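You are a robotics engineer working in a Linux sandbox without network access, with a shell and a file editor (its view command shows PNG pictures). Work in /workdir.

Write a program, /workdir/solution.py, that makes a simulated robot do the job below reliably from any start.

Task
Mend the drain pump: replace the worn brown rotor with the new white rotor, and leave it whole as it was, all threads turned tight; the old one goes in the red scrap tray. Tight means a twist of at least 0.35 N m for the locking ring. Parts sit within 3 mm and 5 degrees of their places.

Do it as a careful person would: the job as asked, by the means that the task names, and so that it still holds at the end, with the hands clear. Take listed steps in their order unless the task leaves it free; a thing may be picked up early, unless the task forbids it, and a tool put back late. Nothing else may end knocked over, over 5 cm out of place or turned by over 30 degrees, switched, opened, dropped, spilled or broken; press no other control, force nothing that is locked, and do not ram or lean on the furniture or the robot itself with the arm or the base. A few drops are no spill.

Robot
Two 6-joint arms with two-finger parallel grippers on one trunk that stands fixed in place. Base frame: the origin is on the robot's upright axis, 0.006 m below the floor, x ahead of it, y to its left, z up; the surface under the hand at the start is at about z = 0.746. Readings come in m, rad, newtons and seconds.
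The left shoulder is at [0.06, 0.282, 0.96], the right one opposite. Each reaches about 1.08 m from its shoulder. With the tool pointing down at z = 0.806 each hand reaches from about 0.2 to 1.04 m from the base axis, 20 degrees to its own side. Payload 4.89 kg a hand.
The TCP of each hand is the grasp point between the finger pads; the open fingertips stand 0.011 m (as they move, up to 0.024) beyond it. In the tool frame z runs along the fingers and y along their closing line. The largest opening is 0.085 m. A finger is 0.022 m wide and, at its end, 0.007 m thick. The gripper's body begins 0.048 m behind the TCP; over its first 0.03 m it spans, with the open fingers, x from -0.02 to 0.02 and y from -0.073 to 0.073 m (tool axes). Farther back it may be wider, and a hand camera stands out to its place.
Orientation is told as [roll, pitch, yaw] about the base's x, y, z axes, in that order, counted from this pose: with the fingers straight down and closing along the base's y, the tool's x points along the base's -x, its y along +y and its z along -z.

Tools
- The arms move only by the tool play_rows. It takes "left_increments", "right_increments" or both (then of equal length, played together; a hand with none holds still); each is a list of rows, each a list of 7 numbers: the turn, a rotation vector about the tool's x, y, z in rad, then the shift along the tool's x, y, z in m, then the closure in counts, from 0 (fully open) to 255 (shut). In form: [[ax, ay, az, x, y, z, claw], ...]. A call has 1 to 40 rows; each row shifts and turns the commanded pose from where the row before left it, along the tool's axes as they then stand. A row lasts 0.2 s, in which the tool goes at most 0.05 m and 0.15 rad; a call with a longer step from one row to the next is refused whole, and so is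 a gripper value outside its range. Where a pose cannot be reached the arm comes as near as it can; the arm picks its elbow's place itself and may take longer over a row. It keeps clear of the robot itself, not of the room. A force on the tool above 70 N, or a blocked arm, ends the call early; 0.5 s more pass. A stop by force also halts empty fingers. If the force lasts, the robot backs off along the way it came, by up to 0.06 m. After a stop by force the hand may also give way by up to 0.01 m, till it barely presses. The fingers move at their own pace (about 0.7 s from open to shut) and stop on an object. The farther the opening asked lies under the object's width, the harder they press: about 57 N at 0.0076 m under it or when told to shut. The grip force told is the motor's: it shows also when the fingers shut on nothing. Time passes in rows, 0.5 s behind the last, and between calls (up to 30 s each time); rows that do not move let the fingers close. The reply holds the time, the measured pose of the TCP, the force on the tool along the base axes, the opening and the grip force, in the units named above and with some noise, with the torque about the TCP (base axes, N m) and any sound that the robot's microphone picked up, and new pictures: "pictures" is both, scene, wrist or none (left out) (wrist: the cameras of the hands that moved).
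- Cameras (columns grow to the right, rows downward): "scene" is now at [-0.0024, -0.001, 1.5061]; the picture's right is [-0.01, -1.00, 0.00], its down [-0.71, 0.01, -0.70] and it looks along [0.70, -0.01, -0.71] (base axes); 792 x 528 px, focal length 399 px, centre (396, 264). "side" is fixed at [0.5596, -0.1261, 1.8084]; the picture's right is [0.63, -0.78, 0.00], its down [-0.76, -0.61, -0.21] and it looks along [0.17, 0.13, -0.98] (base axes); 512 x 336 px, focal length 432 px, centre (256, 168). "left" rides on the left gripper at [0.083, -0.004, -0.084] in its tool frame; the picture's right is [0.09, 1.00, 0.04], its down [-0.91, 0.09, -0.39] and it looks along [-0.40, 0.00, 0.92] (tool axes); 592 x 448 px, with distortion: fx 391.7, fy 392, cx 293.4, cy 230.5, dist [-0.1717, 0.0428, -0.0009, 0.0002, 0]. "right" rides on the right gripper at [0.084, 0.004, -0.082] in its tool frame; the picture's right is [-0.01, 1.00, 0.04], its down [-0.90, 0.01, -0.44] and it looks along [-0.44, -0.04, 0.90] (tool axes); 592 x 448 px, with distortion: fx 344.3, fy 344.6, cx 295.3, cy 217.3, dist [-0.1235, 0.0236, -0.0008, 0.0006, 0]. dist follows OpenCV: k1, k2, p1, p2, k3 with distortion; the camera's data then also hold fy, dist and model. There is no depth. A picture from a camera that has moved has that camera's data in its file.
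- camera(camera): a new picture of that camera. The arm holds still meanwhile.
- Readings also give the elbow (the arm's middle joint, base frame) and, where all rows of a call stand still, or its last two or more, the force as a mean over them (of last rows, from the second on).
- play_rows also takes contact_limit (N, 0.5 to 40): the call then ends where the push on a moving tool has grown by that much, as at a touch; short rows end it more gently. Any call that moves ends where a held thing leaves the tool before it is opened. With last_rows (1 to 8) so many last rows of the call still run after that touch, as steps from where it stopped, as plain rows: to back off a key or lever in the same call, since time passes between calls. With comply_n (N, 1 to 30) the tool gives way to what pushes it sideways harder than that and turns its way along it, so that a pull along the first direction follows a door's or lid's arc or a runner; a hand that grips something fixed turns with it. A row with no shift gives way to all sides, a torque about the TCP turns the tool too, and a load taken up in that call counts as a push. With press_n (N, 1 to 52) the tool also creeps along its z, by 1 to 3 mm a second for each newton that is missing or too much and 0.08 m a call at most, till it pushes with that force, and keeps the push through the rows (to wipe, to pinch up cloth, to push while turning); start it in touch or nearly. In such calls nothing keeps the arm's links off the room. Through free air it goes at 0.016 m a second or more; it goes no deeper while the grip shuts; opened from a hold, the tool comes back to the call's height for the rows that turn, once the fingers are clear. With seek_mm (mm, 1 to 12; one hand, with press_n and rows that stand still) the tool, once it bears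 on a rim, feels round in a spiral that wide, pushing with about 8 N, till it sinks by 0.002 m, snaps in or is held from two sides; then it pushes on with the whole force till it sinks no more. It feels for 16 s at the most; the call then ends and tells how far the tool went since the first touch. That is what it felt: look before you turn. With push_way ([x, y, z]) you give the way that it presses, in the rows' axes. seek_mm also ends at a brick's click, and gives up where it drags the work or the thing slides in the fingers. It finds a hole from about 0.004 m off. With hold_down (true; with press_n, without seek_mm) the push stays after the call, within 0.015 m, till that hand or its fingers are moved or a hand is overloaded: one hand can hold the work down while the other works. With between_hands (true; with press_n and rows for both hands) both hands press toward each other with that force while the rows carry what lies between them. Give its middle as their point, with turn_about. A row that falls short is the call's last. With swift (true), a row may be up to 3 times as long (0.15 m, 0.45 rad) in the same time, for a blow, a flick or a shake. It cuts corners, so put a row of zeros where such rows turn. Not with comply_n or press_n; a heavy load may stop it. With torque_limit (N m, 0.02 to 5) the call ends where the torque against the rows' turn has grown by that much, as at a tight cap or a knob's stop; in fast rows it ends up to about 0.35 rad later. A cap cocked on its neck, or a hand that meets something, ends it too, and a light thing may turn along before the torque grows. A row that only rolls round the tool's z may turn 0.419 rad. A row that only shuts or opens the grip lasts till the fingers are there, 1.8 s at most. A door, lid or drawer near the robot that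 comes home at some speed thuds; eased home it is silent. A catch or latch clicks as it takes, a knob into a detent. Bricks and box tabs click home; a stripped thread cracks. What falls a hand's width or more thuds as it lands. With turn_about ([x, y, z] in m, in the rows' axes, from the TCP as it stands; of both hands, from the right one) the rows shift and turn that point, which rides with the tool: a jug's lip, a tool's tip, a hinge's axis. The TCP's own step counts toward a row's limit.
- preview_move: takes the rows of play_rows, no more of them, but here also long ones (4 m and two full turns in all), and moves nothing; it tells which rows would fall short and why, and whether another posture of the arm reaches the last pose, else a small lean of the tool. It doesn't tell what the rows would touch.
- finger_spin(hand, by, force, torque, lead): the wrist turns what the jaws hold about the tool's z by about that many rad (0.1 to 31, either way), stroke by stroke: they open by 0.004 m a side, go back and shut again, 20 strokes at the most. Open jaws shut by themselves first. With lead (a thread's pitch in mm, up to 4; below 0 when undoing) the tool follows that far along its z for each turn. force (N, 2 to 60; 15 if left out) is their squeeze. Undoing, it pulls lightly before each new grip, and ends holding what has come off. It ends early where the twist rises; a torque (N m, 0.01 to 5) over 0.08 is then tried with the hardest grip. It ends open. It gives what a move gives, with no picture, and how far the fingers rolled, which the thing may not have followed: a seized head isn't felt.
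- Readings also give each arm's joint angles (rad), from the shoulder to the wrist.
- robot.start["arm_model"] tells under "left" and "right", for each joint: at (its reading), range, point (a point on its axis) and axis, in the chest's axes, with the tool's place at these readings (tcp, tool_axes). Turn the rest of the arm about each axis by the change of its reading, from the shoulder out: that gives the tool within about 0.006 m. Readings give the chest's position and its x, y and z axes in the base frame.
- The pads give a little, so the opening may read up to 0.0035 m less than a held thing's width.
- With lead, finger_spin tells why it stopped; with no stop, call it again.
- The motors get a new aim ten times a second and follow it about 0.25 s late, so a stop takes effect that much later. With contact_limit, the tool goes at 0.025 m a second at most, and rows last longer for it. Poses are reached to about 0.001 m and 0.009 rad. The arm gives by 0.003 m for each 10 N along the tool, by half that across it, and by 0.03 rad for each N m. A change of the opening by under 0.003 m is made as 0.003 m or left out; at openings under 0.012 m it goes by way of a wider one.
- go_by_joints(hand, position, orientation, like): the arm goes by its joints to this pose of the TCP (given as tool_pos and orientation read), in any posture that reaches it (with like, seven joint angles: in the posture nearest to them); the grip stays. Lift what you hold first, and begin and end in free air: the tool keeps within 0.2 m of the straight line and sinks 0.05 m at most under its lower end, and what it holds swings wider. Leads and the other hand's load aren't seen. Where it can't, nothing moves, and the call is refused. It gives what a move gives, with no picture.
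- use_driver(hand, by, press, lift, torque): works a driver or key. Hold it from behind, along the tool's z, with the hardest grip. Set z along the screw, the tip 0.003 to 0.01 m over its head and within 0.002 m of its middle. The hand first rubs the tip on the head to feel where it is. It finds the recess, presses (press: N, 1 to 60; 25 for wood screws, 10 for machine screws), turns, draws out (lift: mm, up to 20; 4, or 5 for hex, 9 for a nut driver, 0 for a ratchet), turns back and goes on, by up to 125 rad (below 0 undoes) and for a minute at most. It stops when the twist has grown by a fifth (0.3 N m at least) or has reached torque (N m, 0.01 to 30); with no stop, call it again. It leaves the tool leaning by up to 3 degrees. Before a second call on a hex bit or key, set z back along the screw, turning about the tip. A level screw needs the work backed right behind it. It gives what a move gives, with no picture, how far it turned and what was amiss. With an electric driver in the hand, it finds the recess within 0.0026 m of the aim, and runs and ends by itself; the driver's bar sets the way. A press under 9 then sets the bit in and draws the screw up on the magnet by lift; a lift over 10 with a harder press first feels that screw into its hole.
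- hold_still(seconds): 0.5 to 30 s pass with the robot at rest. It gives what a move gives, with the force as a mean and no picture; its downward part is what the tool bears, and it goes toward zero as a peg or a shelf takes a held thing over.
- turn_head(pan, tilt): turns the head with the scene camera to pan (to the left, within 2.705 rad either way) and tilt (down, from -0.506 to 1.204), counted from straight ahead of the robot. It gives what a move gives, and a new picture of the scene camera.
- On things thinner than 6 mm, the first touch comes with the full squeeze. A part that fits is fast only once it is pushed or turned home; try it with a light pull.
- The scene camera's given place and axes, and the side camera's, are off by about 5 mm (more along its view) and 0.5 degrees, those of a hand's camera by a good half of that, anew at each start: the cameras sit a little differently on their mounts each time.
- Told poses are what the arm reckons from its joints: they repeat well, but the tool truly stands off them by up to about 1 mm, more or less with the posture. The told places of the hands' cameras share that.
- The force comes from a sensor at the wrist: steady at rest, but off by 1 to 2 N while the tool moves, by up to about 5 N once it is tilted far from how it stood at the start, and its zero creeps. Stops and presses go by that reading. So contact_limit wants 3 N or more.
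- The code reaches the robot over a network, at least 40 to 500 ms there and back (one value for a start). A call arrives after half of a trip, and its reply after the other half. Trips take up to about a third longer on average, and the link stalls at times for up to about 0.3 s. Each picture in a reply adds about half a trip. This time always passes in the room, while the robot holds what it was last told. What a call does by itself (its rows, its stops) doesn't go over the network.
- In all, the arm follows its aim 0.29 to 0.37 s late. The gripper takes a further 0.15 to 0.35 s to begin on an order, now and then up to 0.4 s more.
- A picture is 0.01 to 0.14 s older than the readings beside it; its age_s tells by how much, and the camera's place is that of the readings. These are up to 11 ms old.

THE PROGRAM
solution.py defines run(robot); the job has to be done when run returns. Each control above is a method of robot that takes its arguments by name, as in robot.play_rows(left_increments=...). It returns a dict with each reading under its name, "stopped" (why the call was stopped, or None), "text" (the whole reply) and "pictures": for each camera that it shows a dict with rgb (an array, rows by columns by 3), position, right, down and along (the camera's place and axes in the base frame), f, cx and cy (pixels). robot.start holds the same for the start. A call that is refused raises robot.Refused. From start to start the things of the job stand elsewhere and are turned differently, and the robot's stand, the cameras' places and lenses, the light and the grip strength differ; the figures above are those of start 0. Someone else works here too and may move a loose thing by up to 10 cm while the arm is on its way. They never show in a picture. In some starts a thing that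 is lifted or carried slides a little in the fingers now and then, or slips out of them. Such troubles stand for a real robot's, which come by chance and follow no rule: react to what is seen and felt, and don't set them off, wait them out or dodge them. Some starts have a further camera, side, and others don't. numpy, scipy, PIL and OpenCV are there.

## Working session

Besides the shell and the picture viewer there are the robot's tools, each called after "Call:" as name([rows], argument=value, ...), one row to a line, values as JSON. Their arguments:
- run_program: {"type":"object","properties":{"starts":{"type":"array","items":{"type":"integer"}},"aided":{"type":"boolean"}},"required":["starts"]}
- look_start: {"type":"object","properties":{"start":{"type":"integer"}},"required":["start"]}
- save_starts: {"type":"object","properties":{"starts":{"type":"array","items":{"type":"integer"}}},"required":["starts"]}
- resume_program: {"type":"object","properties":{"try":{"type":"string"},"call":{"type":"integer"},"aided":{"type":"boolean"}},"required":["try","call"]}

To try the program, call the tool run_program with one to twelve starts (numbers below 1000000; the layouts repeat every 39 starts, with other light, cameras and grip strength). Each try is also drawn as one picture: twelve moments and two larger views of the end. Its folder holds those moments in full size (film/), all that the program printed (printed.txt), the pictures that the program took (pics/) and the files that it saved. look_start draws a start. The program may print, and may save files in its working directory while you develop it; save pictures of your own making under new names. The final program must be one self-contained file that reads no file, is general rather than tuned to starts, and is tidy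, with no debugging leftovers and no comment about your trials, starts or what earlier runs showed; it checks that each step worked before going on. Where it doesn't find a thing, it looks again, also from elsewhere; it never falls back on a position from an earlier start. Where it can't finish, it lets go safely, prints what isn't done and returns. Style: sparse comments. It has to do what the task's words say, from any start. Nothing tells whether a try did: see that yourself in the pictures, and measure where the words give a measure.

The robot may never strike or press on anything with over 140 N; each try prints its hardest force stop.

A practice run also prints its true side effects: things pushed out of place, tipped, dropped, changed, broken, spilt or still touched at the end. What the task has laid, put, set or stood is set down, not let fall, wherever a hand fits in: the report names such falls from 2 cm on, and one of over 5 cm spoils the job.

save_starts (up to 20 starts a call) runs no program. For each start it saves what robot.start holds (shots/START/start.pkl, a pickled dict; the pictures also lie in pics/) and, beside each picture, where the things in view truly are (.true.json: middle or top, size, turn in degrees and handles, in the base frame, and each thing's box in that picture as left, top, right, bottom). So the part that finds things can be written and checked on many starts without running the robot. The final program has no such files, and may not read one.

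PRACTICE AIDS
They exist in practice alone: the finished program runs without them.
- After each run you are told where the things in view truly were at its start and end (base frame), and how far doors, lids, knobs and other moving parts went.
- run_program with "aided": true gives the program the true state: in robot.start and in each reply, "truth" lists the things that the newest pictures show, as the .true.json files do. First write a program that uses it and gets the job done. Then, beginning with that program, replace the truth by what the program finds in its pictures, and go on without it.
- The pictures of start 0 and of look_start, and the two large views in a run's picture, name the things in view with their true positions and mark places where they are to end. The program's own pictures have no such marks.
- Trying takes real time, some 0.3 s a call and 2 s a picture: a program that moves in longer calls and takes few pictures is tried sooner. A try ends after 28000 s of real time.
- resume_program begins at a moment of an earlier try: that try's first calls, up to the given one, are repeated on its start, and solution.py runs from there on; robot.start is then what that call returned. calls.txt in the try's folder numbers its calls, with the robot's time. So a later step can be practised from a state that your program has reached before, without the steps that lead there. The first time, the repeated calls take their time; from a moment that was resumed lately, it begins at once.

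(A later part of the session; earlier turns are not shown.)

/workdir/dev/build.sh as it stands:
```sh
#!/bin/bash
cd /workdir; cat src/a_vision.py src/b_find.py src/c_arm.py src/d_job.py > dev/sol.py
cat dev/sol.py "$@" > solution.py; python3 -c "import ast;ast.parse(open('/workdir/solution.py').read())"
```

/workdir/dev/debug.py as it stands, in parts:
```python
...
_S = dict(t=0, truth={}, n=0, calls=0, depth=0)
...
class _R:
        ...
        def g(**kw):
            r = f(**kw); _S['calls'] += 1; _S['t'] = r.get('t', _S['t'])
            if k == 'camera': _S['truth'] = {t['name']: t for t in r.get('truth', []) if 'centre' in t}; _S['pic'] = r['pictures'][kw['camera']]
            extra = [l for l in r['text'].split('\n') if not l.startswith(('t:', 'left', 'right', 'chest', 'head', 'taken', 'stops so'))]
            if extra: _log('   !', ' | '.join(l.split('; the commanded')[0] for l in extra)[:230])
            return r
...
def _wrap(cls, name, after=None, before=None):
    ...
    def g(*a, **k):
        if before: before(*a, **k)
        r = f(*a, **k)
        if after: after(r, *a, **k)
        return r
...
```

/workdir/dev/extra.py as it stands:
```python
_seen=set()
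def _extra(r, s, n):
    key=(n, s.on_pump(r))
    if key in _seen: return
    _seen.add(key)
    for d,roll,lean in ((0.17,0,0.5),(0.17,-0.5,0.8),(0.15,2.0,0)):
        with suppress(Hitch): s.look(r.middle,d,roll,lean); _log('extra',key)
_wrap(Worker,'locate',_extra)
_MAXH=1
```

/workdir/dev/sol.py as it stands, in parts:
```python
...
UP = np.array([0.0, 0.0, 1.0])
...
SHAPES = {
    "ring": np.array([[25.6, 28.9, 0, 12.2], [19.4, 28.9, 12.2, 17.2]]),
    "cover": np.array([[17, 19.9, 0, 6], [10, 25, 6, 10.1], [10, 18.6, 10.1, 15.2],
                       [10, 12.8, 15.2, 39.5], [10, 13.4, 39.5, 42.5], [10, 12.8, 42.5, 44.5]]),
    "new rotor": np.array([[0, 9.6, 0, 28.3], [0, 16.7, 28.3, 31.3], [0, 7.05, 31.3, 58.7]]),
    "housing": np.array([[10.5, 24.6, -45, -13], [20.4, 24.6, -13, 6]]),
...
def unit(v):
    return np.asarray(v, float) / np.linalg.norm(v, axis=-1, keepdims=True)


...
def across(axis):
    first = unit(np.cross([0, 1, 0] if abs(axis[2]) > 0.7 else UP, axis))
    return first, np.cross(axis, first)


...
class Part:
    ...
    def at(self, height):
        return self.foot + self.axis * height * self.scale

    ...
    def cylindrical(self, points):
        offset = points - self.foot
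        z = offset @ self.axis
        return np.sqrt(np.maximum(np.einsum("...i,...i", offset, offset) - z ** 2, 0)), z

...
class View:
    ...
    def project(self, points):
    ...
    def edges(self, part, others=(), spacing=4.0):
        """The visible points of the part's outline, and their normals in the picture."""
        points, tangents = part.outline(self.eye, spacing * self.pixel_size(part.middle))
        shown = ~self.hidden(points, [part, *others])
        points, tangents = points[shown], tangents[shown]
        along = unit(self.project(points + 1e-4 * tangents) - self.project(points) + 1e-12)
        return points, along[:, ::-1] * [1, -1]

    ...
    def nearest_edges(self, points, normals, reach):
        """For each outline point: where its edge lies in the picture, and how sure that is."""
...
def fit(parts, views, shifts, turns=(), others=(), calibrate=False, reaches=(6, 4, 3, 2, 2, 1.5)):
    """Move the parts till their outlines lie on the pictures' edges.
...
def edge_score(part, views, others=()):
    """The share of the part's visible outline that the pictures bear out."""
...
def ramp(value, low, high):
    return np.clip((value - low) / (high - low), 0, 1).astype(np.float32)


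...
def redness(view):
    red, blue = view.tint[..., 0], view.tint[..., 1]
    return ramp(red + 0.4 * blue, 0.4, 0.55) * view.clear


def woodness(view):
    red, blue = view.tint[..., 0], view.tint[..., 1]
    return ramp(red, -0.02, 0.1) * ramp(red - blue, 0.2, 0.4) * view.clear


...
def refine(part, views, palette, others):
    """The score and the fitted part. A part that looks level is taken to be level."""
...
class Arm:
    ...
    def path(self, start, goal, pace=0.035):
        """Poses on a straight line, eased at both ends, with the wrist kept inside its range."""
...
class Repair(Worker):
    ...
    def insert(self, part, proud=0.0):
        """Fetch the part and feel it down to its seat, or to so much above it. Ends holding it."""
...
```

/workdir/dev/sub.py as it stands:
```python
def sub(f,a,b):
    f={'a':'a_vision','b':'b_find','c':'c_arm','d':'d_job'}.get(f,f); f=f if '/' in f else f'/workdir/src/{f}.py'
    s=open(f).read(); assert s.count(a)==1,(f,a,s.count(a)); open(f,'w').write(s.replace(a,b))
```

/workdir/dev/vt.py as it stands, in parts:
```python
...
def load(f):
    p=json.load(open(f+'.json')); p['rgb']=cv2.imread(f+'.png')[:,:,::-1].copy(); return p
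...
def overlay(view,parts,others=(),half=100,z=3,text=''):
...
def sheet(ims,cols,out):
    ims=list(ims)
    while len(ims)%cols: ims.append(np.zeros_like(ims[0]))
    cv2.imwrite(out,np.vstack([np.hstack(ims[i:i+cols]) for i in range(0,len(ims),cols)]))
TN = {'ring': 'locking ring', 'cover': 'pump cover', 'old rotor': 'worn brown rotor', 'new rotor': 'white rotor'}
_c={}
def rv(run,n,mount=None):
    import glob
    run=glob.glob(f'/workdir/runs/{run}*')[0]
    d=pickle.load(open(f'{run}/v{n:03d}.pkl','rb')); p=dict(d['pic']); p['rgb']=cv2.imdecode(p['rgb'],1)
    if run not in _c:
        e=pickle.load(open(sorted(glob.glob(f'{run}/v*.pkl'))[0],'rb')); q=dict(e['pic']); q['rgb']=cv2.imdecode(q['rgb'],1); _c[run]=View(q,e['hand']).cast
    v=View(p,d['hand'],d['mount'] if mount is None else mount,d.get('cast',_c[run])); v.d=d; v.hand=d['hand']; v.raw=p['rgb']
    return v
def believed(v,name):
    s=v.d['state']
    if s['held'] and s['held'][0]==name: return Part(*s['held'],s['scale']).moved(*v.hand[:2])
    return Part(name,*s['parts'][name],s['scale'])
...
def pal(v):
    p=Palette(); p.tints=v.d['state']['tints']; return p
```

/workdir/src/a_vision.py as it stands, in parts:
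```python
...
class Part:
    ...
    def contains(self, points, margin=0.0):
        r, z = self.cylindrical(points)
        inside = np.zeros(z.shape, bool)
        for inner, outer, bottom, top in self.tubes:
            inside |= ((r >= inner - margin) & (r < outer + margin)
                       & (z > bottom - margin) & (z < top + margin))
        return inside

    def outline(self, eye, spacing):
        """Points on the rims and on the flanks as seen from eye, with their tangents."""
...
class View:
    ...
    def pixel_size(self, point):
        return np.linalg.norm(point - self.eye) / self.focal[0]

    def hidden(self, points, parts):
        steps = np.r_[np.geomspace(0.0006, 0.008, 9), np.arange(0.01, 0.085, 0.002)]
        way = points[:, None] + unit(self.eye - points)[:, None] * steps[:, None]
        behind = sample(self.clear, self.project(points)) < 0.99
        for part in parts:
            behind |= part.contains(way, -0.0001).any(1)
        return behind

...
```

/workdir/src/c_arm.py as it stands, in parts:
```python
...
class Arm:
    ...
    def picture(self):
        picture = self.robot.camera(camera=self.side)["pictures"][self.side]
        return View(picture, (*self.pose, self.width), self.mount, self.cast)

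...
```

View /workdir/tmp/a6.png

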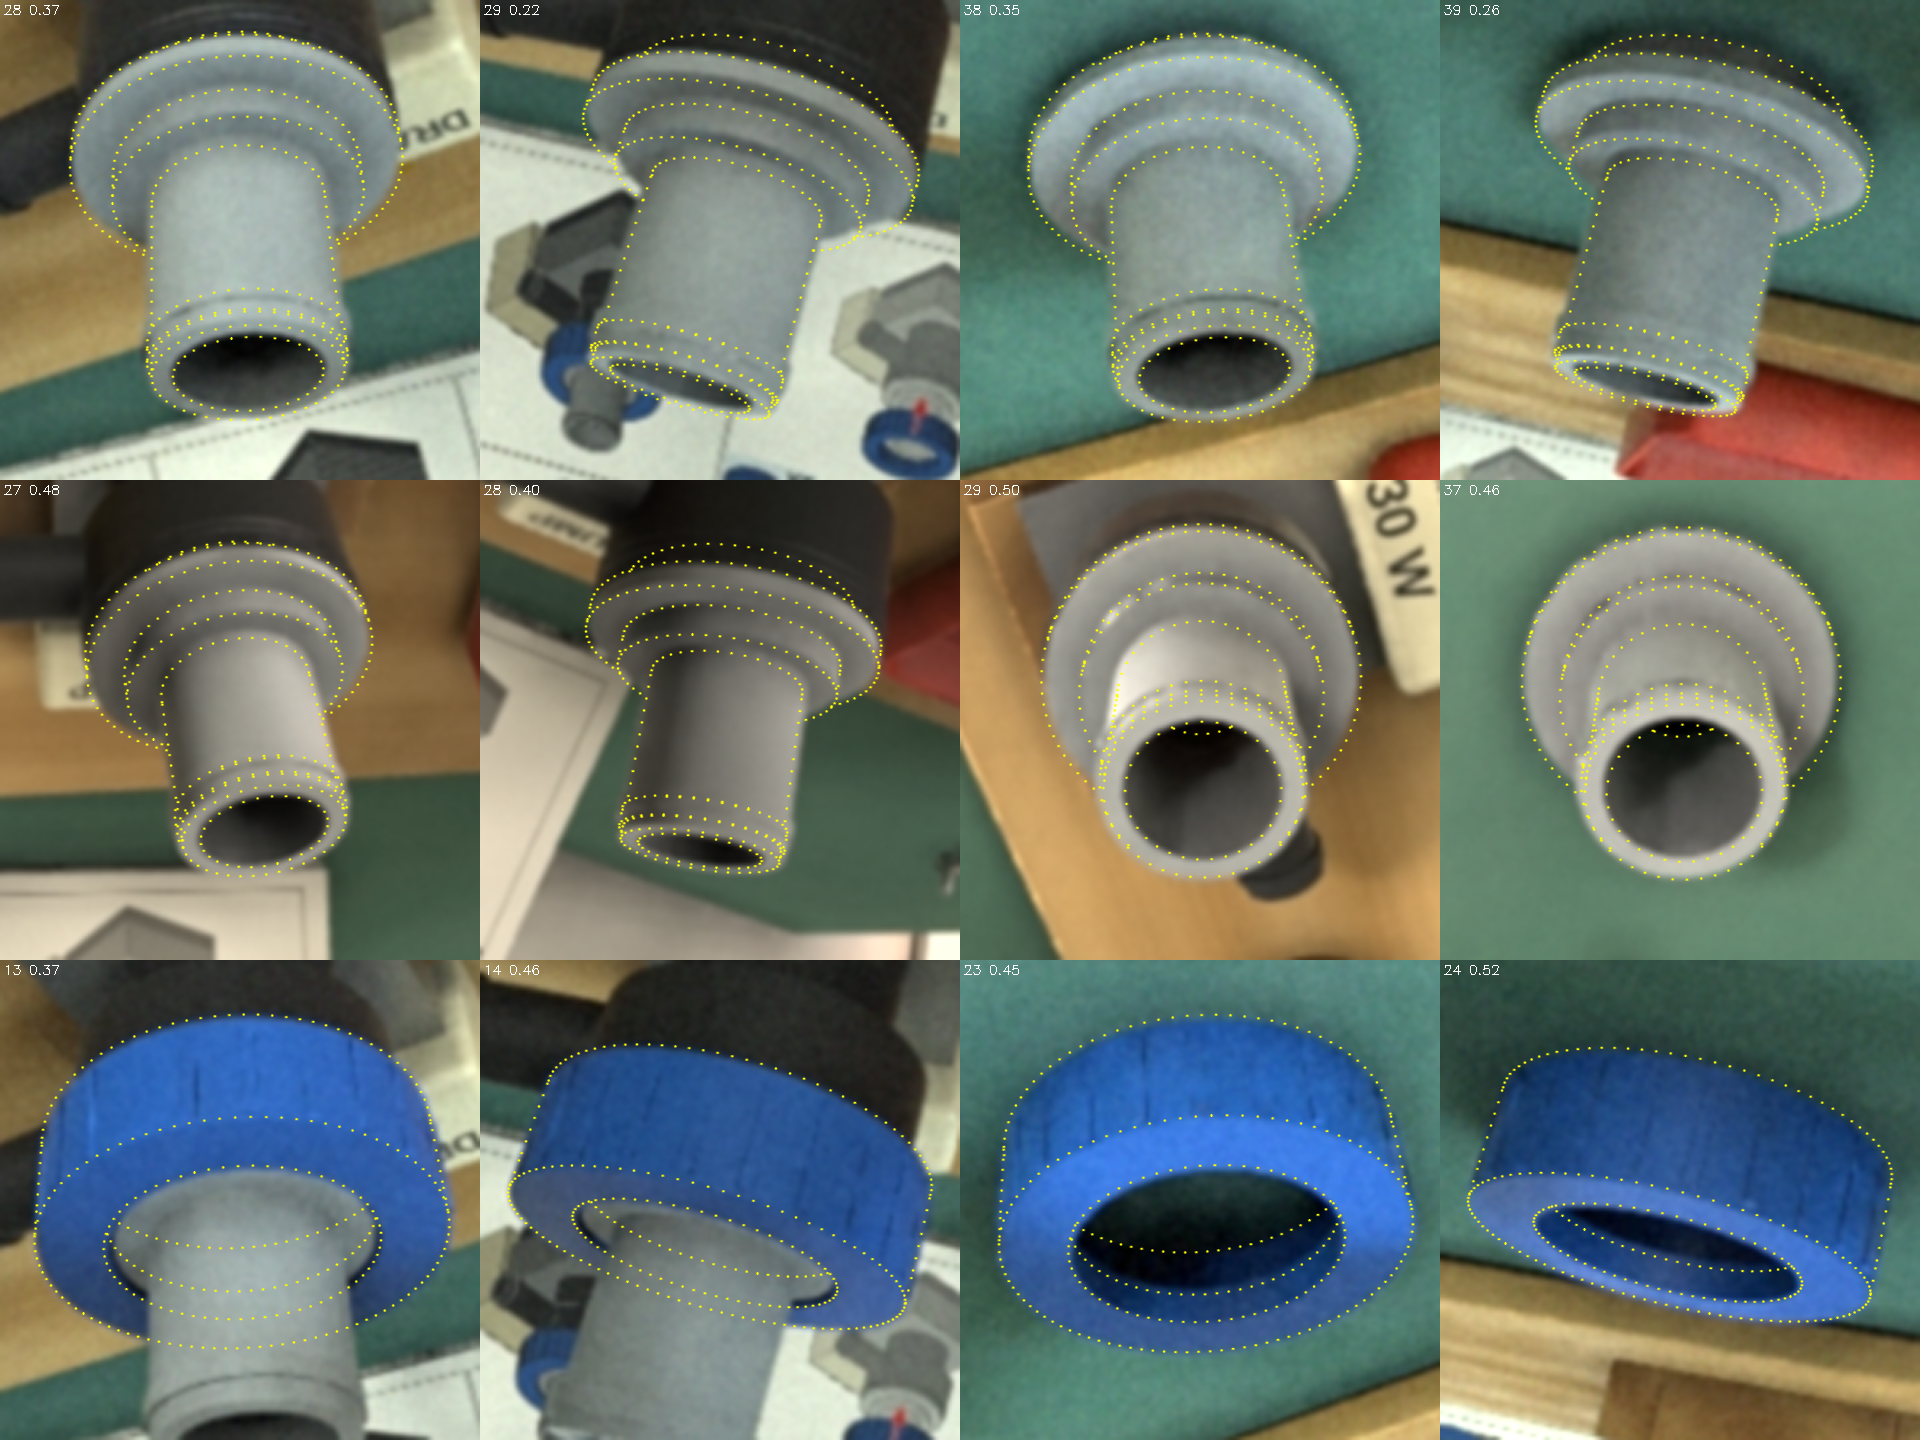

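```bash
cd /workdir && cat > dev/shape.py <<'E'
from vt import *
import sol
K=np.load('/workdir/tmp/K.npy')
def refine_shape(name,groups,make,p0,k,free=None,others=lambda p:[],tilt=False,it=5):
    """groups: list of (views, part). make(p)->shape"""
    p=np.array(p0,float); parts=[replace(q,scale=k) for _,q in groups]
    for reach in (3,2,2,1.5,1.5)[:it]:
        SHAPES[name]=make(p); A=[];b=[];w=[]
        npose=5*len(groups); nv=sum(len(g[0]) for g in groups); vi=0
        for gi,(views,_) in enumerate(groups):
            q,=fit([parts[gi]],views,0.003*np.eye(3),0.05*np.array(across(parts[gi].axis)) if tilt else (),others(parts[gi]),reaches=(reach,reach)); parts[gi]=q
            for v in views:
                pts,n=v.edges(q,others(q),2.0); f,sure=v.nearest_edges(pts,n,reach); px=v.project(pts)
                r,z=q.cylindrical(pts); rad=unit(pts-q.foot-z[:,None]*q.axis); r/=k; z/=k
                d=lambda dv:((v.project(pts+dv*1e-4)-px)*n).sum(1)*10
                dr,dz=d(rad)*k*1e3,d(q.axis)*k*1e3; J=np.zeros((len(pts),len(p)+npose+3*nv)); S=make(p)
                for j in range(len(p)):
                    D=make(p+np.eye(len(p))[j])-S; mr=np.zeros(len(pts)); mz=mr.copy()
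                    for t,dt in zip(S,D):
                        for c in(0,1):
                            on=(abs(r-t[c])<1e-3)&(z>t[2]-1e-3)&(z<t[3]+1e-3)
                            if dt[c]: mr[on]=1
                            for e in(2,3):
                                if dt[e]: mz[on&(abs(z-t[e])<1e-3)]=1
                    J[:,j]=mr*dr+mz*dz
                for a in range(3): J[:,len(p)+5*gi+a]=J[:,len(p)+npose+3*vi+a]=d(np.eye(3)[a])
                if tilt:
                    for a,ax in enumerate(across(q.axis)): J[:,len(p)+5*gi+3+a]=d(np.cross(ax,pts-q.middle)/0.03)
                miss=((px-f)*n).sum(1); A.append(J);b.append(miss);w.append(sure/(1+(miss*2/reach)**2)); vi+=1
        A,b,w=np.vstack(A),np.concatenate(b),np.concatenate(w)
        pri=np.r_[[1. if free is None or f else 1e6 for f in (free or p)],[0.01]*npose,[30.]*3*nv]
        H=A.T@(A*w[:,None])+np.diag(pri); x=-np.linalg.solve(H,A.T@(w*b)+np.r_[pri[:len(p)]*(p-p0),np.zeros(len(pri)-len(p))]); p=p+x[:len(p)]
    SHAPES[name]=make(p)
    print(name,p.round(2),'+-',np.sqrt(np.diag(np.linalg.inv(H))[:len(p)]).round(2))
    for (views,_),q in zip(groups,parts):
        t=views[0].d['truth'].get(TN.get(name))
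        print('   ',t and ((q.middle-t['centre'])*1000).round(1),round(edge_score(q,views,others(q)),2), q.foot)
    return parts
E
cat > tmp/t9.py <<'E'
import sys; sys.path.insert(0,'dev')
from shape import *
def G(run,name,*nss): 
    out=[]
    for ns in nss:
        vs=[rv(run,n) for n in ns]; s=vs[-1].d['state']
        out.append((vs,believed(vs[-1],name) if name!='housing' else Part(name,s['origin'],UP,s['scale'])))
    return out
cov=lambda p:np.array([[17,p[0],0,p[1]],[p[7],p[2],p[1],p[3]],[p[7],p[4],p[3],p[5]],[p[7],p[6],p[5],p[9]],[p[7],p[8],p[9],p[10]],[p[7],p[6],p[10],44.5]])
ring=lambda p:np.array([[25.6,p[0],0,p[1]],[p[2],p[0],p[1],p[3]]])
hous=lambda p:np.array([[10.5,p[3],p[4],p[2]],[10.5,p[0],p[2],-13],[p[1],p[0],-13,6]])
for run,k,c,r,h in (('012_start0',K[0]/1000,[(26,27,28,30,32,33),(36,37,38,39,40)],[(21,22,23,24,25)],[(42,43)]),('012_start21',K[21]/1000,[(25,26,27,29,31,32),(35,36,37)],[(21,22,23,24)],[(39,40,42,43)])):
    print(run,k)
    refine_shape('cover',G(run,'cover',*c),cov,[19.9,6,25,10.1,18.6,15.2,13,10.2,13.7,40,43],k)
    refine_shape('ring',G(run,'ring',*r),ring,[28.9,12.2,19.4,17.2],k)
    refine_shape('housing',G(run,'housing',*h),hous,[24.6,20.4,-21,16,-42],k,others=lambda q:[Part('old rotor',q.at(-40.5),UP,k)])
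E
python3 tmp/t9.py
```

```text
012_start0 0.0010619926269368697
cover [20.1   5.94 25.03  8.99 18.45 14.19 13.68 10.34 13.71 40.29 44.44] +- [0.1  0.06 0.02 0.05 0.03 0.06 0.02 0.02 0.02 0.06 0.03]
    [-0.2 -0.6 -0.2] 0.59 [ 0.7588 -0.0416  0.8342]
    [ 0.3 -0.  -0.4] 0.61 [ 0.5443 -0.065   0.746 ]
ring [29.16 10.95 19.07 17.1 ] +- [0.03 0.09 0.03 0.07]
    [-0.7 -0.3 -0.8] 0.72 [ 0.6453 -0.1603  0.7461]
housing [ 25.26  20.48 -18.37  16.   -42.  ] +- [0.08 0.07 0.35 1.   1.  ]
    None 0.58 [ 0.7589 -0.0415  0.8338]
012_start21 0.0009190320810030603
cover [19.86  6.4  25.02  8.62 18.41 14.46 13.63 10.21 13.63 39.88 44.41] +- [0.17 0.11 0.03 0.09 0.03 0.09 0.02 0.03 0.02 0.08 0.05]
    [ 0.5 -0.   0.8] 0.67 [ 0.5475 -0.002   0.8133]
    [0.7 0.8 0.6] 0.7 [ 0.3577 -0.1492  0.7372]
ring [29.12 11.23 18.94 17.2 ] +- [0.04 0.13 0.04 0.1 ]
    [0.8 0.1 0. ] 0.85 [ 0.3938 -0.0159  0.7371]
housing [ 24.99  20.22 -18.45  17.65 -40.96] +- [0.05 0.05 0.17 0.21 0.46]
    None 0.69 [ 0.5474 -0.0021  0.8133]
```

```bash
cd /workdir && sed -i 's/\[19.9,6,25,10.1,18.6,15.2,13,10.2,13.7,40,43\]/[20,6,25,9,18.4,14.3,13.4,10.3,14.2,40.3,43]/' tmp/t9.py && cat >> tmp/t9.py <<'E'
    g=G(run,'cover',*c); P=refine_shape('cover',g,lambda p:np.array([[17,p[0],0,p[1]],[p[7],p[2],p[1],p[3]],[p[7],p[4],p[3],p[5]],[p[7],p[6],p[5],44.5]]),[20,6,25,9,18.4,14.3,13.4,10.3],k)
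    ims=globals().get('ims',[])+[overlay(v,[P[i]],half=h,z=300/h) for i,v,h in ((0,g[0][0][2],75),(0,g[0][0][-1],100),(1,g[1][0][-2],75))]
sheet(ims,3,'tmp/a7.png')
E
python3 tmp/t9.py | grep -A2 ^cover
```

```text
cover [20.09  5.94 25.03  8.99 18.45 14.19 13.69 10.34 13.76 40.35 44.37] +- [0.1  0.06 0.02 0.05 0.03 0.06 0.02 0.02 0.02 0.06 0.03]
    [-0.2 -0.6 -0.2] 0.59 [ 0.7588 -0.0416  0.8342]
    [ 0.3 -0.  -0.4] 0.61 [ 0.5443 -0.065   0.746 ]
--
cover [20.08  5.96 25.03  8.99 18.45 14.18 13.67 10.34] +- [0.1  0.07 0.02 0.05 0.03 0.06 0.02 0.02]
    [-0.2 -0.6 -0.2] 0.61 [ 0.7588 -0.0416  0.8342]
    [ 0.3 -0.  -0.4] 0.63 [ 0.5443 -0.065   0.746 ]
--
cover [19.79  6.51 25.03  8.57 18.38 14.49 13.64 10.21 13.77 40.06 44.23] +- [0.16 0.11 0.03 0.09 0.03 0.09 0.02 0.03 0.03 0.08 0.05]
    [ 0.5 -0.   0.8] 0.67 [ 0.5475 -0.002   0.8134]
    [0.7 0.8 0.8] 0.69 [ 0.3577 -0.1492  0.7374]
--
cover [19.79  6.52 25.04  8.53 18.39 14.49 13.63 10.21] +- [0.16 0.11 0.03 0.09 0.03 0.09 0.02 0.03]
    [0.5 0.  0.8] 0.68 [ 0.5475 -0.002   0.8133]
    [0.7 0.8 0.7] 0.71 [ 0.3577 -0.1492  0.7373]
```

View /workdir/tmp/a7.png

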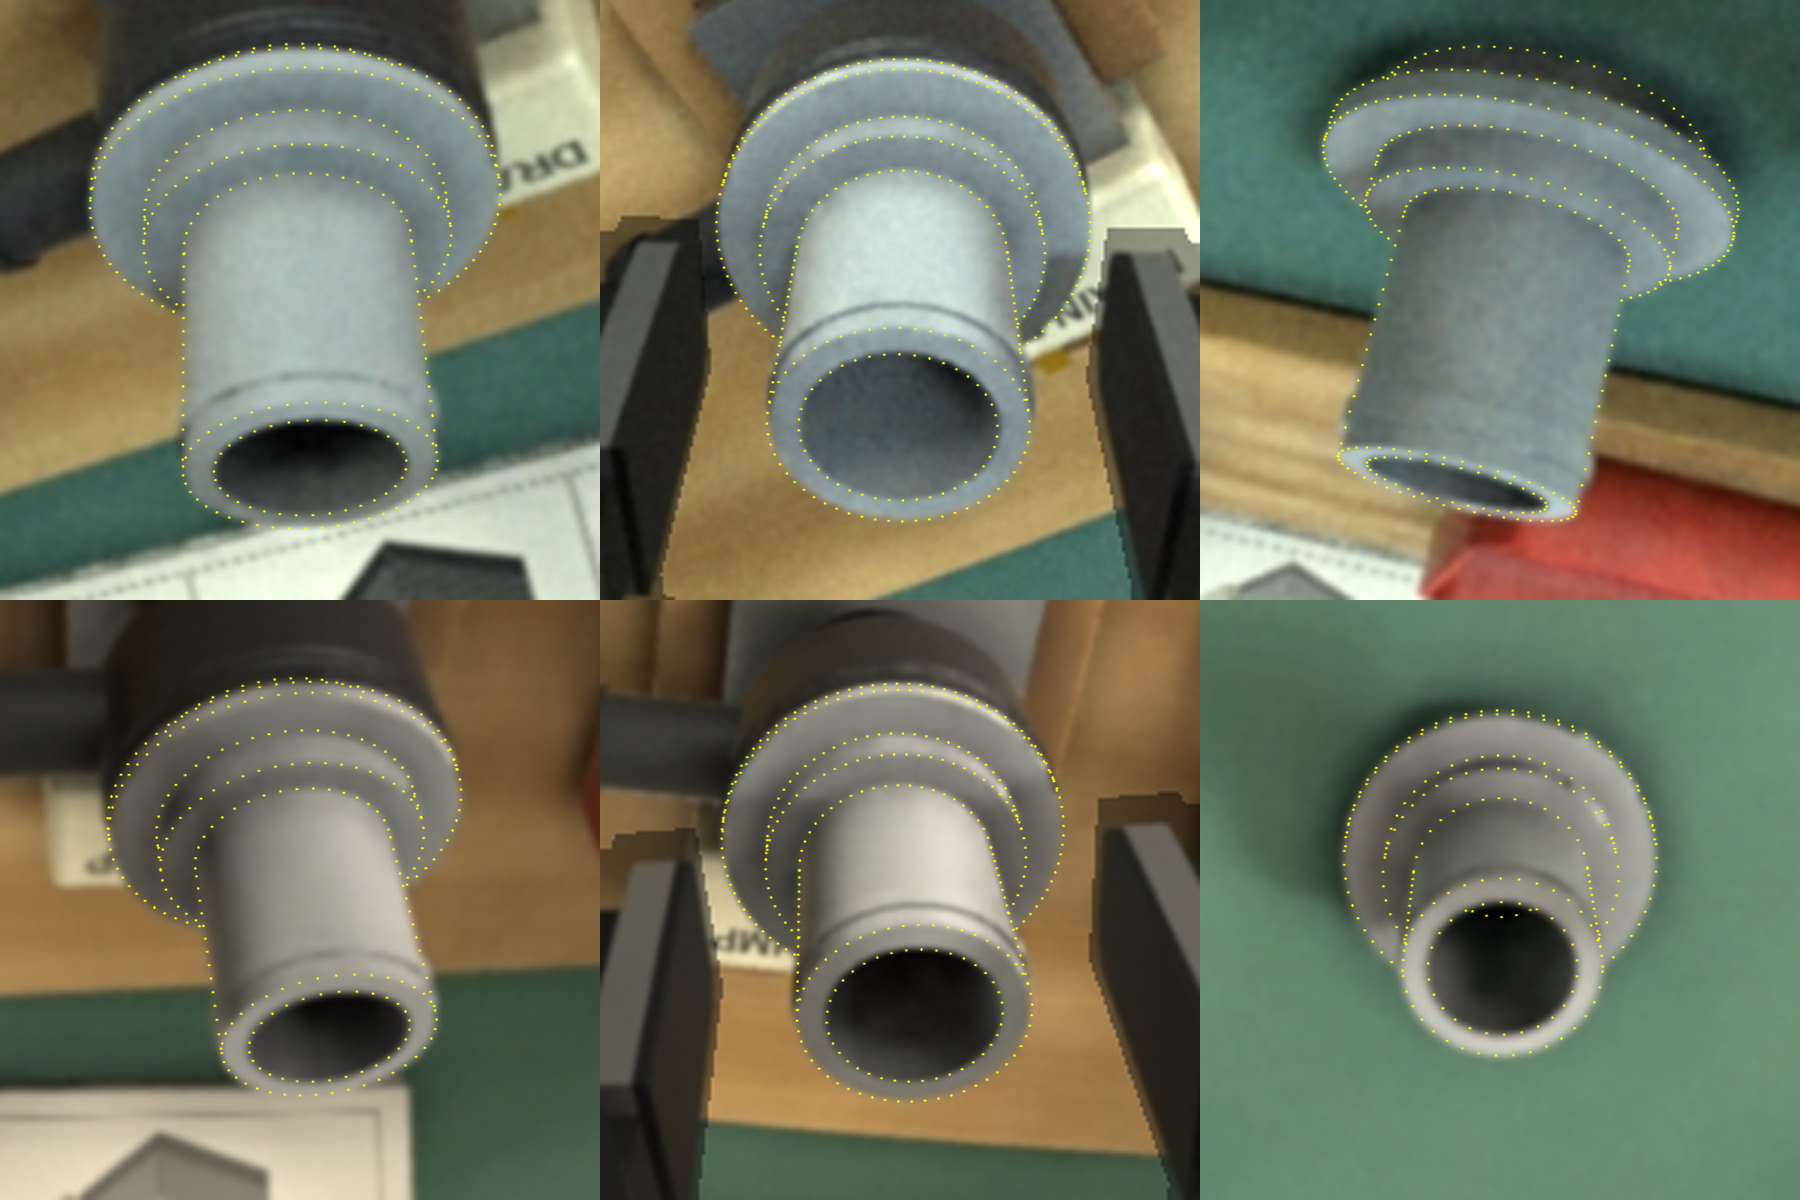

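```bash
cd /workdir && python3 - <<'E'
import sys; sys.path.insert(0,'dev')
from sub import sub
sub('a','''    "ring": np.array([[25.6, 28.9, 0, 12.2], [19.4, 28.9, 12.2, 17.2]]),
    "cover": np.array([[17, 19.9, 0, 6], [10, 25, 6, 10.1], [10, 18.6, 10.1, 15.2],
                       [10, 12.8, 15.2, 39.5], [10, 13.4, 39.5, 42.5], [10, 12.8, 42.5, 44.5]]),
''','''    "ring": np.array([[25.6, 29.15, 0, 11], [19, 29.15, 11, 17.15]]),
    "cover": np.array([[17, 20, 0, 6.1], [10.3, 25, 6.1, 8.9], [10.3, 18.4, 8.9, 14.3],
                       [10.3, 13.65, 14.3, 44.5]]),
''')
sub('a','[[10.5, 24.6, -45, -13], [20.4, 24.6, -13, 6]]','[[10.5, 17.6, -41, -18.4], [10.5, 25.1, -18.4, -13], [20.4, 25.1, -13, 6.1]]')
sub('a','''    def edges(self, part, others=(), spacing=4.0):
        """The visible points of the part's outline, and their normals in the picture."""
        points, tangents = part.outline(self.eye, spacing * self.pixel_size(part.middle))
        shown = ~self.hidden(points, [part, *others])
''','''    def edges(self, part, others=(), spacing=4.0, creases=True):
        """The visible points of the part's outline, and their normals in the picture."""
        points, tangents = part.outline(self.eye, spacing * self.pixel_size(part.middle))
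        shown = ~self.hidden(points, [part, *others])
        if not creases:
            rays = unit(points - self.eye)
            aside = 0.0004 * unit(np.cross(rays, tangents) + 1e-12)
            behind = rays[:, None] * np.array([0.001, 0.002, 0.004, 0.007, 0.011, 0.016, 0.022])[:, None]
            shown &= ~np.all([part.contains(side[:, None] + behind).any(1)
                              for side in (points + aside, points - aside)], axis=0)
''')
sub('a','''        points, normals = view.edges(part, others)
        found, sure = view.nearest_edges(points, normals, 1.5)''','''        points, normals = view.edges(part, others, creases=False)
        found, sure = view.nearest_edges(points, normals, 1.5)''')
sub('b','''        own = self.tints[name]
''','''        if name == "old rotor":
            return brownness(view)
        own = self.tints[name]
''')
sub('b','''class Palette:''','''def brownness(view):
    """Brown is the tint of the wood, but darker."""
    wood, light = woodness(view) * (1 - redness(view)), view.tint[..., 2]
    usual = np.percentile(light[wood > 0.5], 70) if wood.mean() > 0.05 else light.max()
    return wood * ramp(light - usual, -0.2, -0.4)


class Palette:''')
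sub('d','''        self.palette.tints["old rotor"] = self.palette.tints["cover"] + [0.4, -0.36, -0.7]
''','')
E
dev/build.sh dev/debug.py dev/extra.py; cat > tmp/t10.py <<'E'
import sys; sys.path.insert(0,'dev')
from vt import *
ims=[]
for run,L in (('012_start0',[('old rotor',(42,43)),('cover',(26,27)),('cover',(33,)),('cover',(34,)),('cover',(36,37)),('ring',(11,12)),('ring',(19,)),('new rotor',(9,10))]),('012_start21',[('old rotor',(39,40)),('cover',(25,26)),('cover',(33,)),('ring',(11,12)),('new rotor',(9,10))])):
  for name,ns in L:
    vs=[rv(run,n) for n in ns]; w=rv(run,11) if name=='new rotor' else vs[0]; s=w.d['state']; p=believed(w,name)
    oth=[Part('housing',s['origin'],UP,s['scale'])]+[believed(w,n) for n in s['parts'] if n!=name]
    sc,q=refine(p,vs,pal(vs[0]),oth)
    print(run,name,round(sc,2),round(edge_score(q,vs,oth),2),((q.middle-vs[-1].d['truth'][TN[name]]['centre'])*1000).round(1),np.degrees(q.tilt).round(1))
    if name=='old rotor': ims+=[np.hstack([vs[0].raw[:,:,::-1],(np.dstack([brownness(vs[0])]*3)*255).astype(np.uint8)])]
sheet(ims,1,'tmp/a8.png')
E
python3 tmp/t10.py
```

```text
012_start0 old rotor 0.53 0.6 [-0.2 -0.5 -1.9] 0.0
012_start0 cover 0.8 0.77 [-0.2 -0.7 -0.2] 0.0
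012_start0 cover 0.71 0.68 [ 0.5 -0.2 -1.3] 0.0
012_start0 cover 0.59 0.59 [ 0.8  1.  -2.3] 1.0
012_start0 cover 0.81 0.79 [ 0.3  0.  -0.6] 0.0
012_start0 ring 0.74 0.74 [ 0.2 -0.8 -1.8] 1.9
012_start0 ring 0.73 0.73 [-1.3  0.2 -1.8] 0.7
012_start0 new rotor 0.7 0.7 [-0.3 -0.3 -1. ] 1.2
012_start21 old rotor 0.61 0.6 [ 0.1  0.  -0.4] 0.0
012_start21 cover 0.79 0.76 [0.7 0.1 0.7] 0.0
012_start21 cover 0.81 0.78 [ 1.   0.7 -1.1] 0.0
012_start21 ring 0.77 0.77 [ 0.6 -0.1  0.2] 1.3
012_start21 new rotor 0.78 0.78 [ 0.4  0.2 -0.1] 1.5
```

View /workdir/tmp/a8.png

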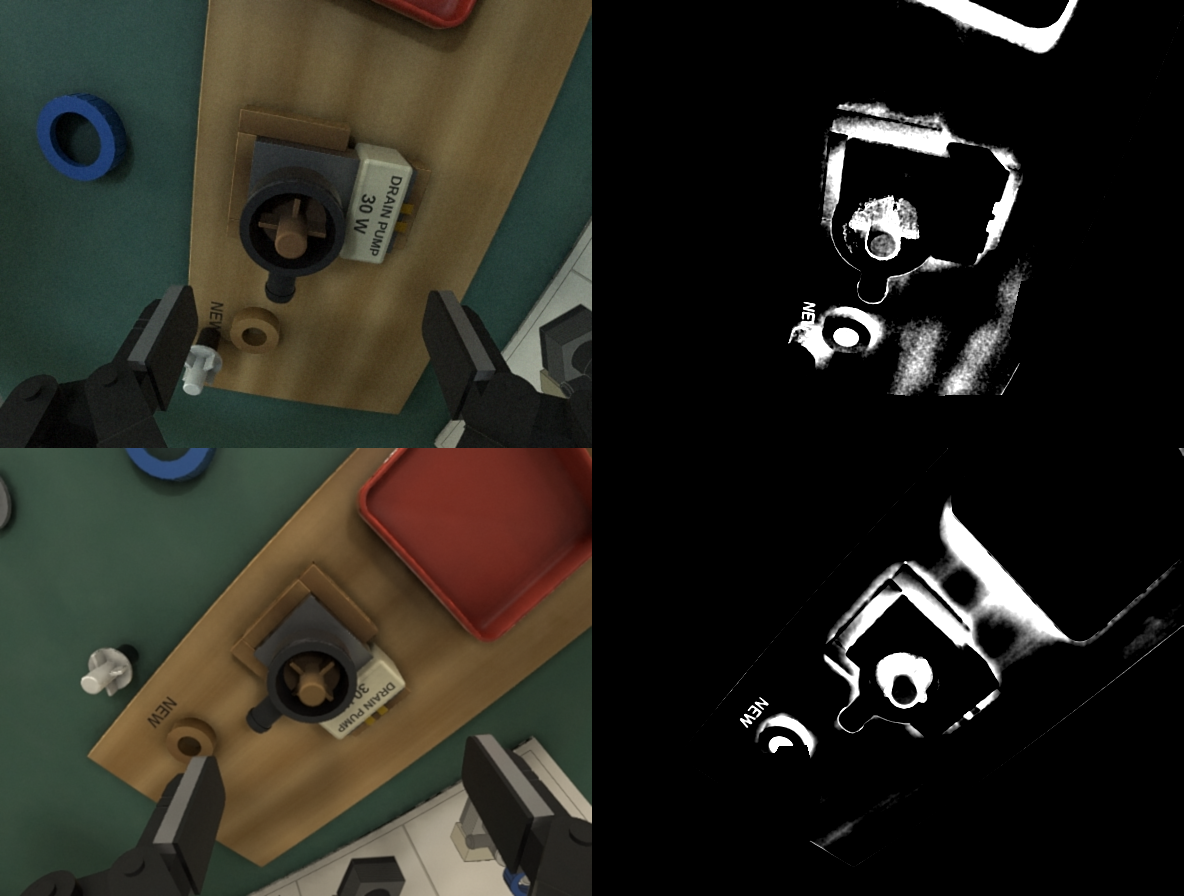

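```bash
cd /workdir && cat >> dev/extra.py <<'E'
def brownness(view): return woodness(view) * (1 - redness(view))
def _nosearch(s,n,*a):
    _S['ns']=_S.get('ns',0)+1
    if _S['ns']>1: raise _Abort
_wrap(Worker,'search',None,_nosearch)
_seen|={('ring',True),('ring',False),('cover',True),('cover',False)}
E
dev/build.sh dev/debug.py dev/extra.py; rm -f runs/012_start*/v1??.pkl; rm -rf runs/011_start0/pics
```

```text
(no output)
```

Call:
run_program(starts=[0,19], aided=true)

```text
start 0: the program ran to its end; ended at 664 s after 302 calls; force stops 0; side effects: none; picture: runs/013_start0/film.png
truly, at the start (base frame, m): white rotor middle [0.845, -0.194, 0.791], turned 3.0 degrees; pump cover middle [0.759, -0.041, 0.858], turned -44.0 degrees; locking ring middle [0.759, -0.041, 0.842], turned -44.0 degrees; worn brown rotor middle [0.759, -0.041, 0.823], turned -44.0 degrees; red scrap tray top [0.64, 0.094, 0.763], turned 127.0 degrees; long silver link middle [0.543, 0.294, 0.759], turned -148.0 degrees; red scrap tray middle [0.64, 0.094, 0.772], turned 127.0 degrees; pump motor middle [0.781, -0.034, 0.8], turned -44.0 degrees
truly, at the end (base frame, m): white rotor middle [0.76, -0.041, 0.823], turned 12.0 degrees; pump cover middle [0.76, -0.041, 0.858], turned -45.0 degrees; locking ring middle [0.759, -0.041, 0.842], turned 155.0 degrees; worn brown rotor middle [0.628, 0.085, 0.794], turned -27.0 degrees; red scrap tray top [0.64, 0.094, 0.763], turned 127.0 degrees; pump motor middle [0.781, -0.034, 0.8], turned -44.0 degrees; pump work board middle [0.789, -0.01, 0.764], turned -44.0 degrees; red scrap tray middle [0.64, 0.094, 0.772], turned 127.0 degrees; long silver link middle [0.543, 0.294, 0.759], turned -148.0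 degrees
0.2  0.1]
[ 533.4 c247 v81] let go ring [ 0.7588 -0.0416  0.8379] F [-0.3  0.2  0.1]
[ 545.4 c254 v83] examine ring mid [ 0.7586 -0.0418  0.8474] tilt 0.0  ERR [-0.4 -0.8 -0.6] truetilt 0 yaw 148.0 best 0.77 of 2 first [0.77, 0.77]
[ 552.7 c256 v84] confirm best 0.64 of 1 first [0.64]
[ 556.1 c258 v85] confirm best 0.64 of 1 first [0.64]
[ 558.9 c259 v85] took ring slant 0 tilt 0 roll -2.8 w 0.0611 0.0617 in hand [-0.1  0.3 21.1] F [-0.03 -0.02  0.19]
[ 567.5 c260 v85] spin 5.61 roll 2.802 [ 0.7587 -0.0416  0.8574] F [-1.2 -0.2  3.7] T [-0.05 -0.04  0.05] 0.0611
[ 573.3 c262 v85] spin -5.6 roll -2.808 [ 0.7588 -0.0415  0.8554] F [0.  0.  0.1] T [ 0.01 -0.02  0.01] 0.0759
[ 587.8 c266 v85] spin 5.61 roll 2.805 [ 0.7582 -0.0419  0.8578] F [ 1.4  1.9 -2.3] T [0.12 0.   0.01] 0.0617
[ 594.0 c268 v85] spin -5.61 roll -2.806 [ 0.7583 -0.0416  0.8584] F [-0.2 -0.2  0.6] T [ 0.03 -0.03  0.01] 0.0766
[ 606.9 c271 v85] spin 5.61 roll 2.804 [ 0.7583 -0.0414  0.8557] F [ 1.2  0.1 -2. ] T [ 0.09 -0.04 -0.01] 0.062
[ 613.1 c273 v85] spin -5.61 roll -2.811 [ 0.7585 -0.042   0.856 ] F [ 0.  -0.2  0.2] T [ 0.04 -0.02  0.  ] 0.0756
[ 620.2 c276 v85]    ! stopped in row 14 (right hand): the torque grew by the amount asked
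[ 620.2 c276 v85] spin 5.61 roll -0.98 [ 0.7588 -0.0416  0.8538] F [-0.7  0.5  0.5] T [-0.04 -0.78 -0.57] 0.0617
[ 621.2 c277 v85] spin 0.03 roll -0.979 [ 0.7587 -0.0414  0.8537] F [-0.3  0.5  0.3] T [ 0.06 -0.09  0.12] 0.0617
[ 622.4 c278 v85] spin 0.03 roll -0.958 [ 0.7588 -0.0414  0.8537] F [0.3 2.3 0.3] T [-0.01 -0.03  0.25] 0.0617
[ 623.5 c279 v85] spin 0.03 roll -0.941 [ 0.7588 -0.0415  0.8537] F [-1.9 -1.   1. ] T [ 0.01 -0.29  0.65] 0.0617
[ 628.0 c283 v85] twist 0.51
[ 629.1 c284 v85] spin 0.03 roll -0.921 [ 0.7589 -0.0415  0.8538] F [-1.9 -1.1  0.3] T [-0.22 -0.56  0.8 ] 0.0617
[ 633.6 c288 v85] twist 0.62
[ 633.6 c288 v85] let go ring [ 0.7586 -0.0416  0.8324] F [-0.97 -0.76  0.7 ]
[ 648.1 c295 v87] examine ring mid [ 0.7591 -0.0417  0.8407] tilt 0.0  ERR [ 0.1 -0.7 -1.3] truetilt 0 yaw 155.0 best 0.77 of 2 first [0.77, 0.77]
[ 648.1 c295 v87] == check the scrap tray cpu 11.0
[ 651.4 c297 v88] tray [0.6376 0.0919 0.7727] [0.1416 0.1164 0.028 ] [0.64, 0.094, 0.772]
[ 659.8 c301 v90] examine old rotor mid [0.6284 0.0845 0.7932] tilt 1.2  ERR [ 0.4 -0.5 -0.8] truetilt 0 yaw -27.0 best 0.56 of 2 first [0.56, 0.52]
[ 659.8 c301 v90] == take the hand clear cpu 11.2
Done: the new rotor is in, the ring is tight (0.61 N m), the worn rotor is in the tray.

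start 19: the program ran to its end; ended at 409 s after 190 calls; force stops 0; side effects: pump rotor is still touched; picture: runs/013_start19/film.png
truly, at the start (base frame, m): white rotor middle [0.827, -0.018, 0.768], turned 40.0 degrees; pump cover middle [0.8, 0.113, 0.84], turned -30.0 degrees; locking ring middle [0.8, 0.113, 0.825], turned -30.0 degrees; worn brown rotor middle [0.8, 0.113, 0.808], turned -30.0 degrees; red scrap tray top [0.688, 0.192, 0.756], turned 146.0 degrees; long silver link middle [0.496, 0.493, 0.752], turned -95.0 degrees; red scrap tray middle [0.688, 0.192, 0.764], turned 146.0 degrees; pump motor middle [0.818, 0.124, 0.788], turned -30.0 degrees
truly, at the end (base frame, m): white rotor middle [0.803, 0.111, 0.863], turned 58.0 degrees; pump cover middle [0.706, -0.136, 0.761], turned -30.0 degrees; locking ring middle [0.685, -0.003, 0.749], turned 162.0 degrees; worn brown rotor middle [0.686, 0.193, 0.783], turned -23.0 degrees; red scrap tray top [0.688, 0.192, 0.756], turned 146.0 degrees; pump motor middle [0.818, 0.124, 0.788], turned -30.0 degrees; pump work board middle [0.82, 0.146, 0.756], turned -30.0 degrees; red scrap tray middle [0.688, 0.192, 0.764], turned 146.0 degrees; drain pump leaflet middle [1.043, 0.313, 0.873], turned -42.0 degrees
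-0.5  0.1  1. ] truetilt 0 yaw 40.0 best 0.78 of 2 first [0.78, 0.74]
[ 328.6 c148 v48] extra ('new rotor', np.False_)
[ 331.6 c150 v49] extra ('new rotor', np.False_)
[ 339.2 c152 v50] extra ('new rotor', np.False_)
[ 344.4 c154 v51] confirm best 0.79 of 1 first [0.79]
[ 349.6 c157 v52] confirm best 0.68 of 1 first [0.68]
[ 352.0 c158 v52] took new rotor slant 0 tilt 1 roll 0.42 w 0.0132 0.0133 in hand [ 0.6 -0.2 68.6] F [ 0.14  0.21 -0.33]
[ 354.4 c160 v53] hold new rotor mid [ 0.8253 -0.0175  0.7993] tilt 3.3  ERR [-0.7  0.5  1.3] truetilt 1 yaw 40.0 in hand [ 0.2 -0.5 68.1] [1.9 0.3] best 0.67 of 1 first [0.67]
[ 358.6 c162 v54] hold new rotor mid [0.8002 0.1134 0.8661] tilt 0.4  ERR [-0.8  0.4  2.1] truetilt 3 yaw 40.0 in hand [ 0.9 -0.6 67.7] [1.9 0.4] best 0.57 of 1 first [0.57]
While trying to put in the new rotor: the new rotor cannot be put in place as it is held.
[ 364.4 c165 v55] spot [ 0.5798 -0.0571  0.7407] local [-0.1062 -0.2577 -0.0789]
[ 364.4 c166 v56] hold new rotor mid [ 0.6585 -0.0253  0.9565] tilt 1.0  ERR [ 0.5 -0.3  1.5] truetilt 1 yaw 61.0 in hand [-0.  -0.3 68.4] [0.6 0.5] best 0.77 of 1 first [0.77]
[ 368.9 c168 v57] hold new rotor mid [ 0.5786 -0.0553  0.7929] tilt 1.0  ERR [-0.4 -0.3  2.9] truetilt 2 yaw 58.0 in hand [ 0.9 -0.2 69.3] [-0.1  0.3] best 0.75 of 1 first [0.75]
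[ 372.6 c170 v57] feel False -19.2 [ 0.5807 -0.0577  0.8157] F [ 0.2  0.3 -0.6]
[ 374.6 c171 v57]    ! stopped in row 6 (left hand): the force on the tool changed by as much as was asked
[ 374.6 c171 v57] feel True -26.0 [ 0.5807 -0.0576  0.8128] F [-0.1 -0.1  0.1]
[ 374.6 c171 v57] let go new rotor [ 0.58   -0.057   0.7435] F [-0.1 -0.1  0.1]
[ 389.2 c179 v59] examine new rotor mid [ 0.5796 -0.0565  0.7694] tilt 0.9  ERR [-0.4  0.5  1.4] truetilt 0 yaw 58.0 best 0.79 of 2 first [0.79, 0.76]
[ 391.2 c181 v60] confirm best 0.79 of 1 first [0.79]
[ 397.4 c185 v61] confirm best 0.66 of 1 first [0.66]
[ 399.7 c186 v61] took new rotor slant 0 tilt 1 roll -0.29 w 0.0132 0.0133 in hand [ 0.8  0.2 68.7] F [ 0.67  0.01 -0.27]
[ 402.0 c188 v62] hold new rotor mid [ 0.5788 -0.056   0.8004] tilt 3.6  ERR [-1.2  1.   2.4] truetilt 0 yaw 58.0 in hand [ 0.1  0.2 68. ] [ 2.5 -0.1] best 0.73 of 1 first [0.73]
[ 408.1 c190 v63] hold new rotor mid [0.8012 0.1119 0.8658] tilt 0.9  ERR [-1.8  0.9  2.8] truetilt 4 yaw 58.0 in hand [ 1.   0.2 67.2] [ 2.  -0.2] best 0.5 of 1 first [0.5]
While trying to put in the new rotor: the new rotor cannot be put in place as it is held.
ABORT
```

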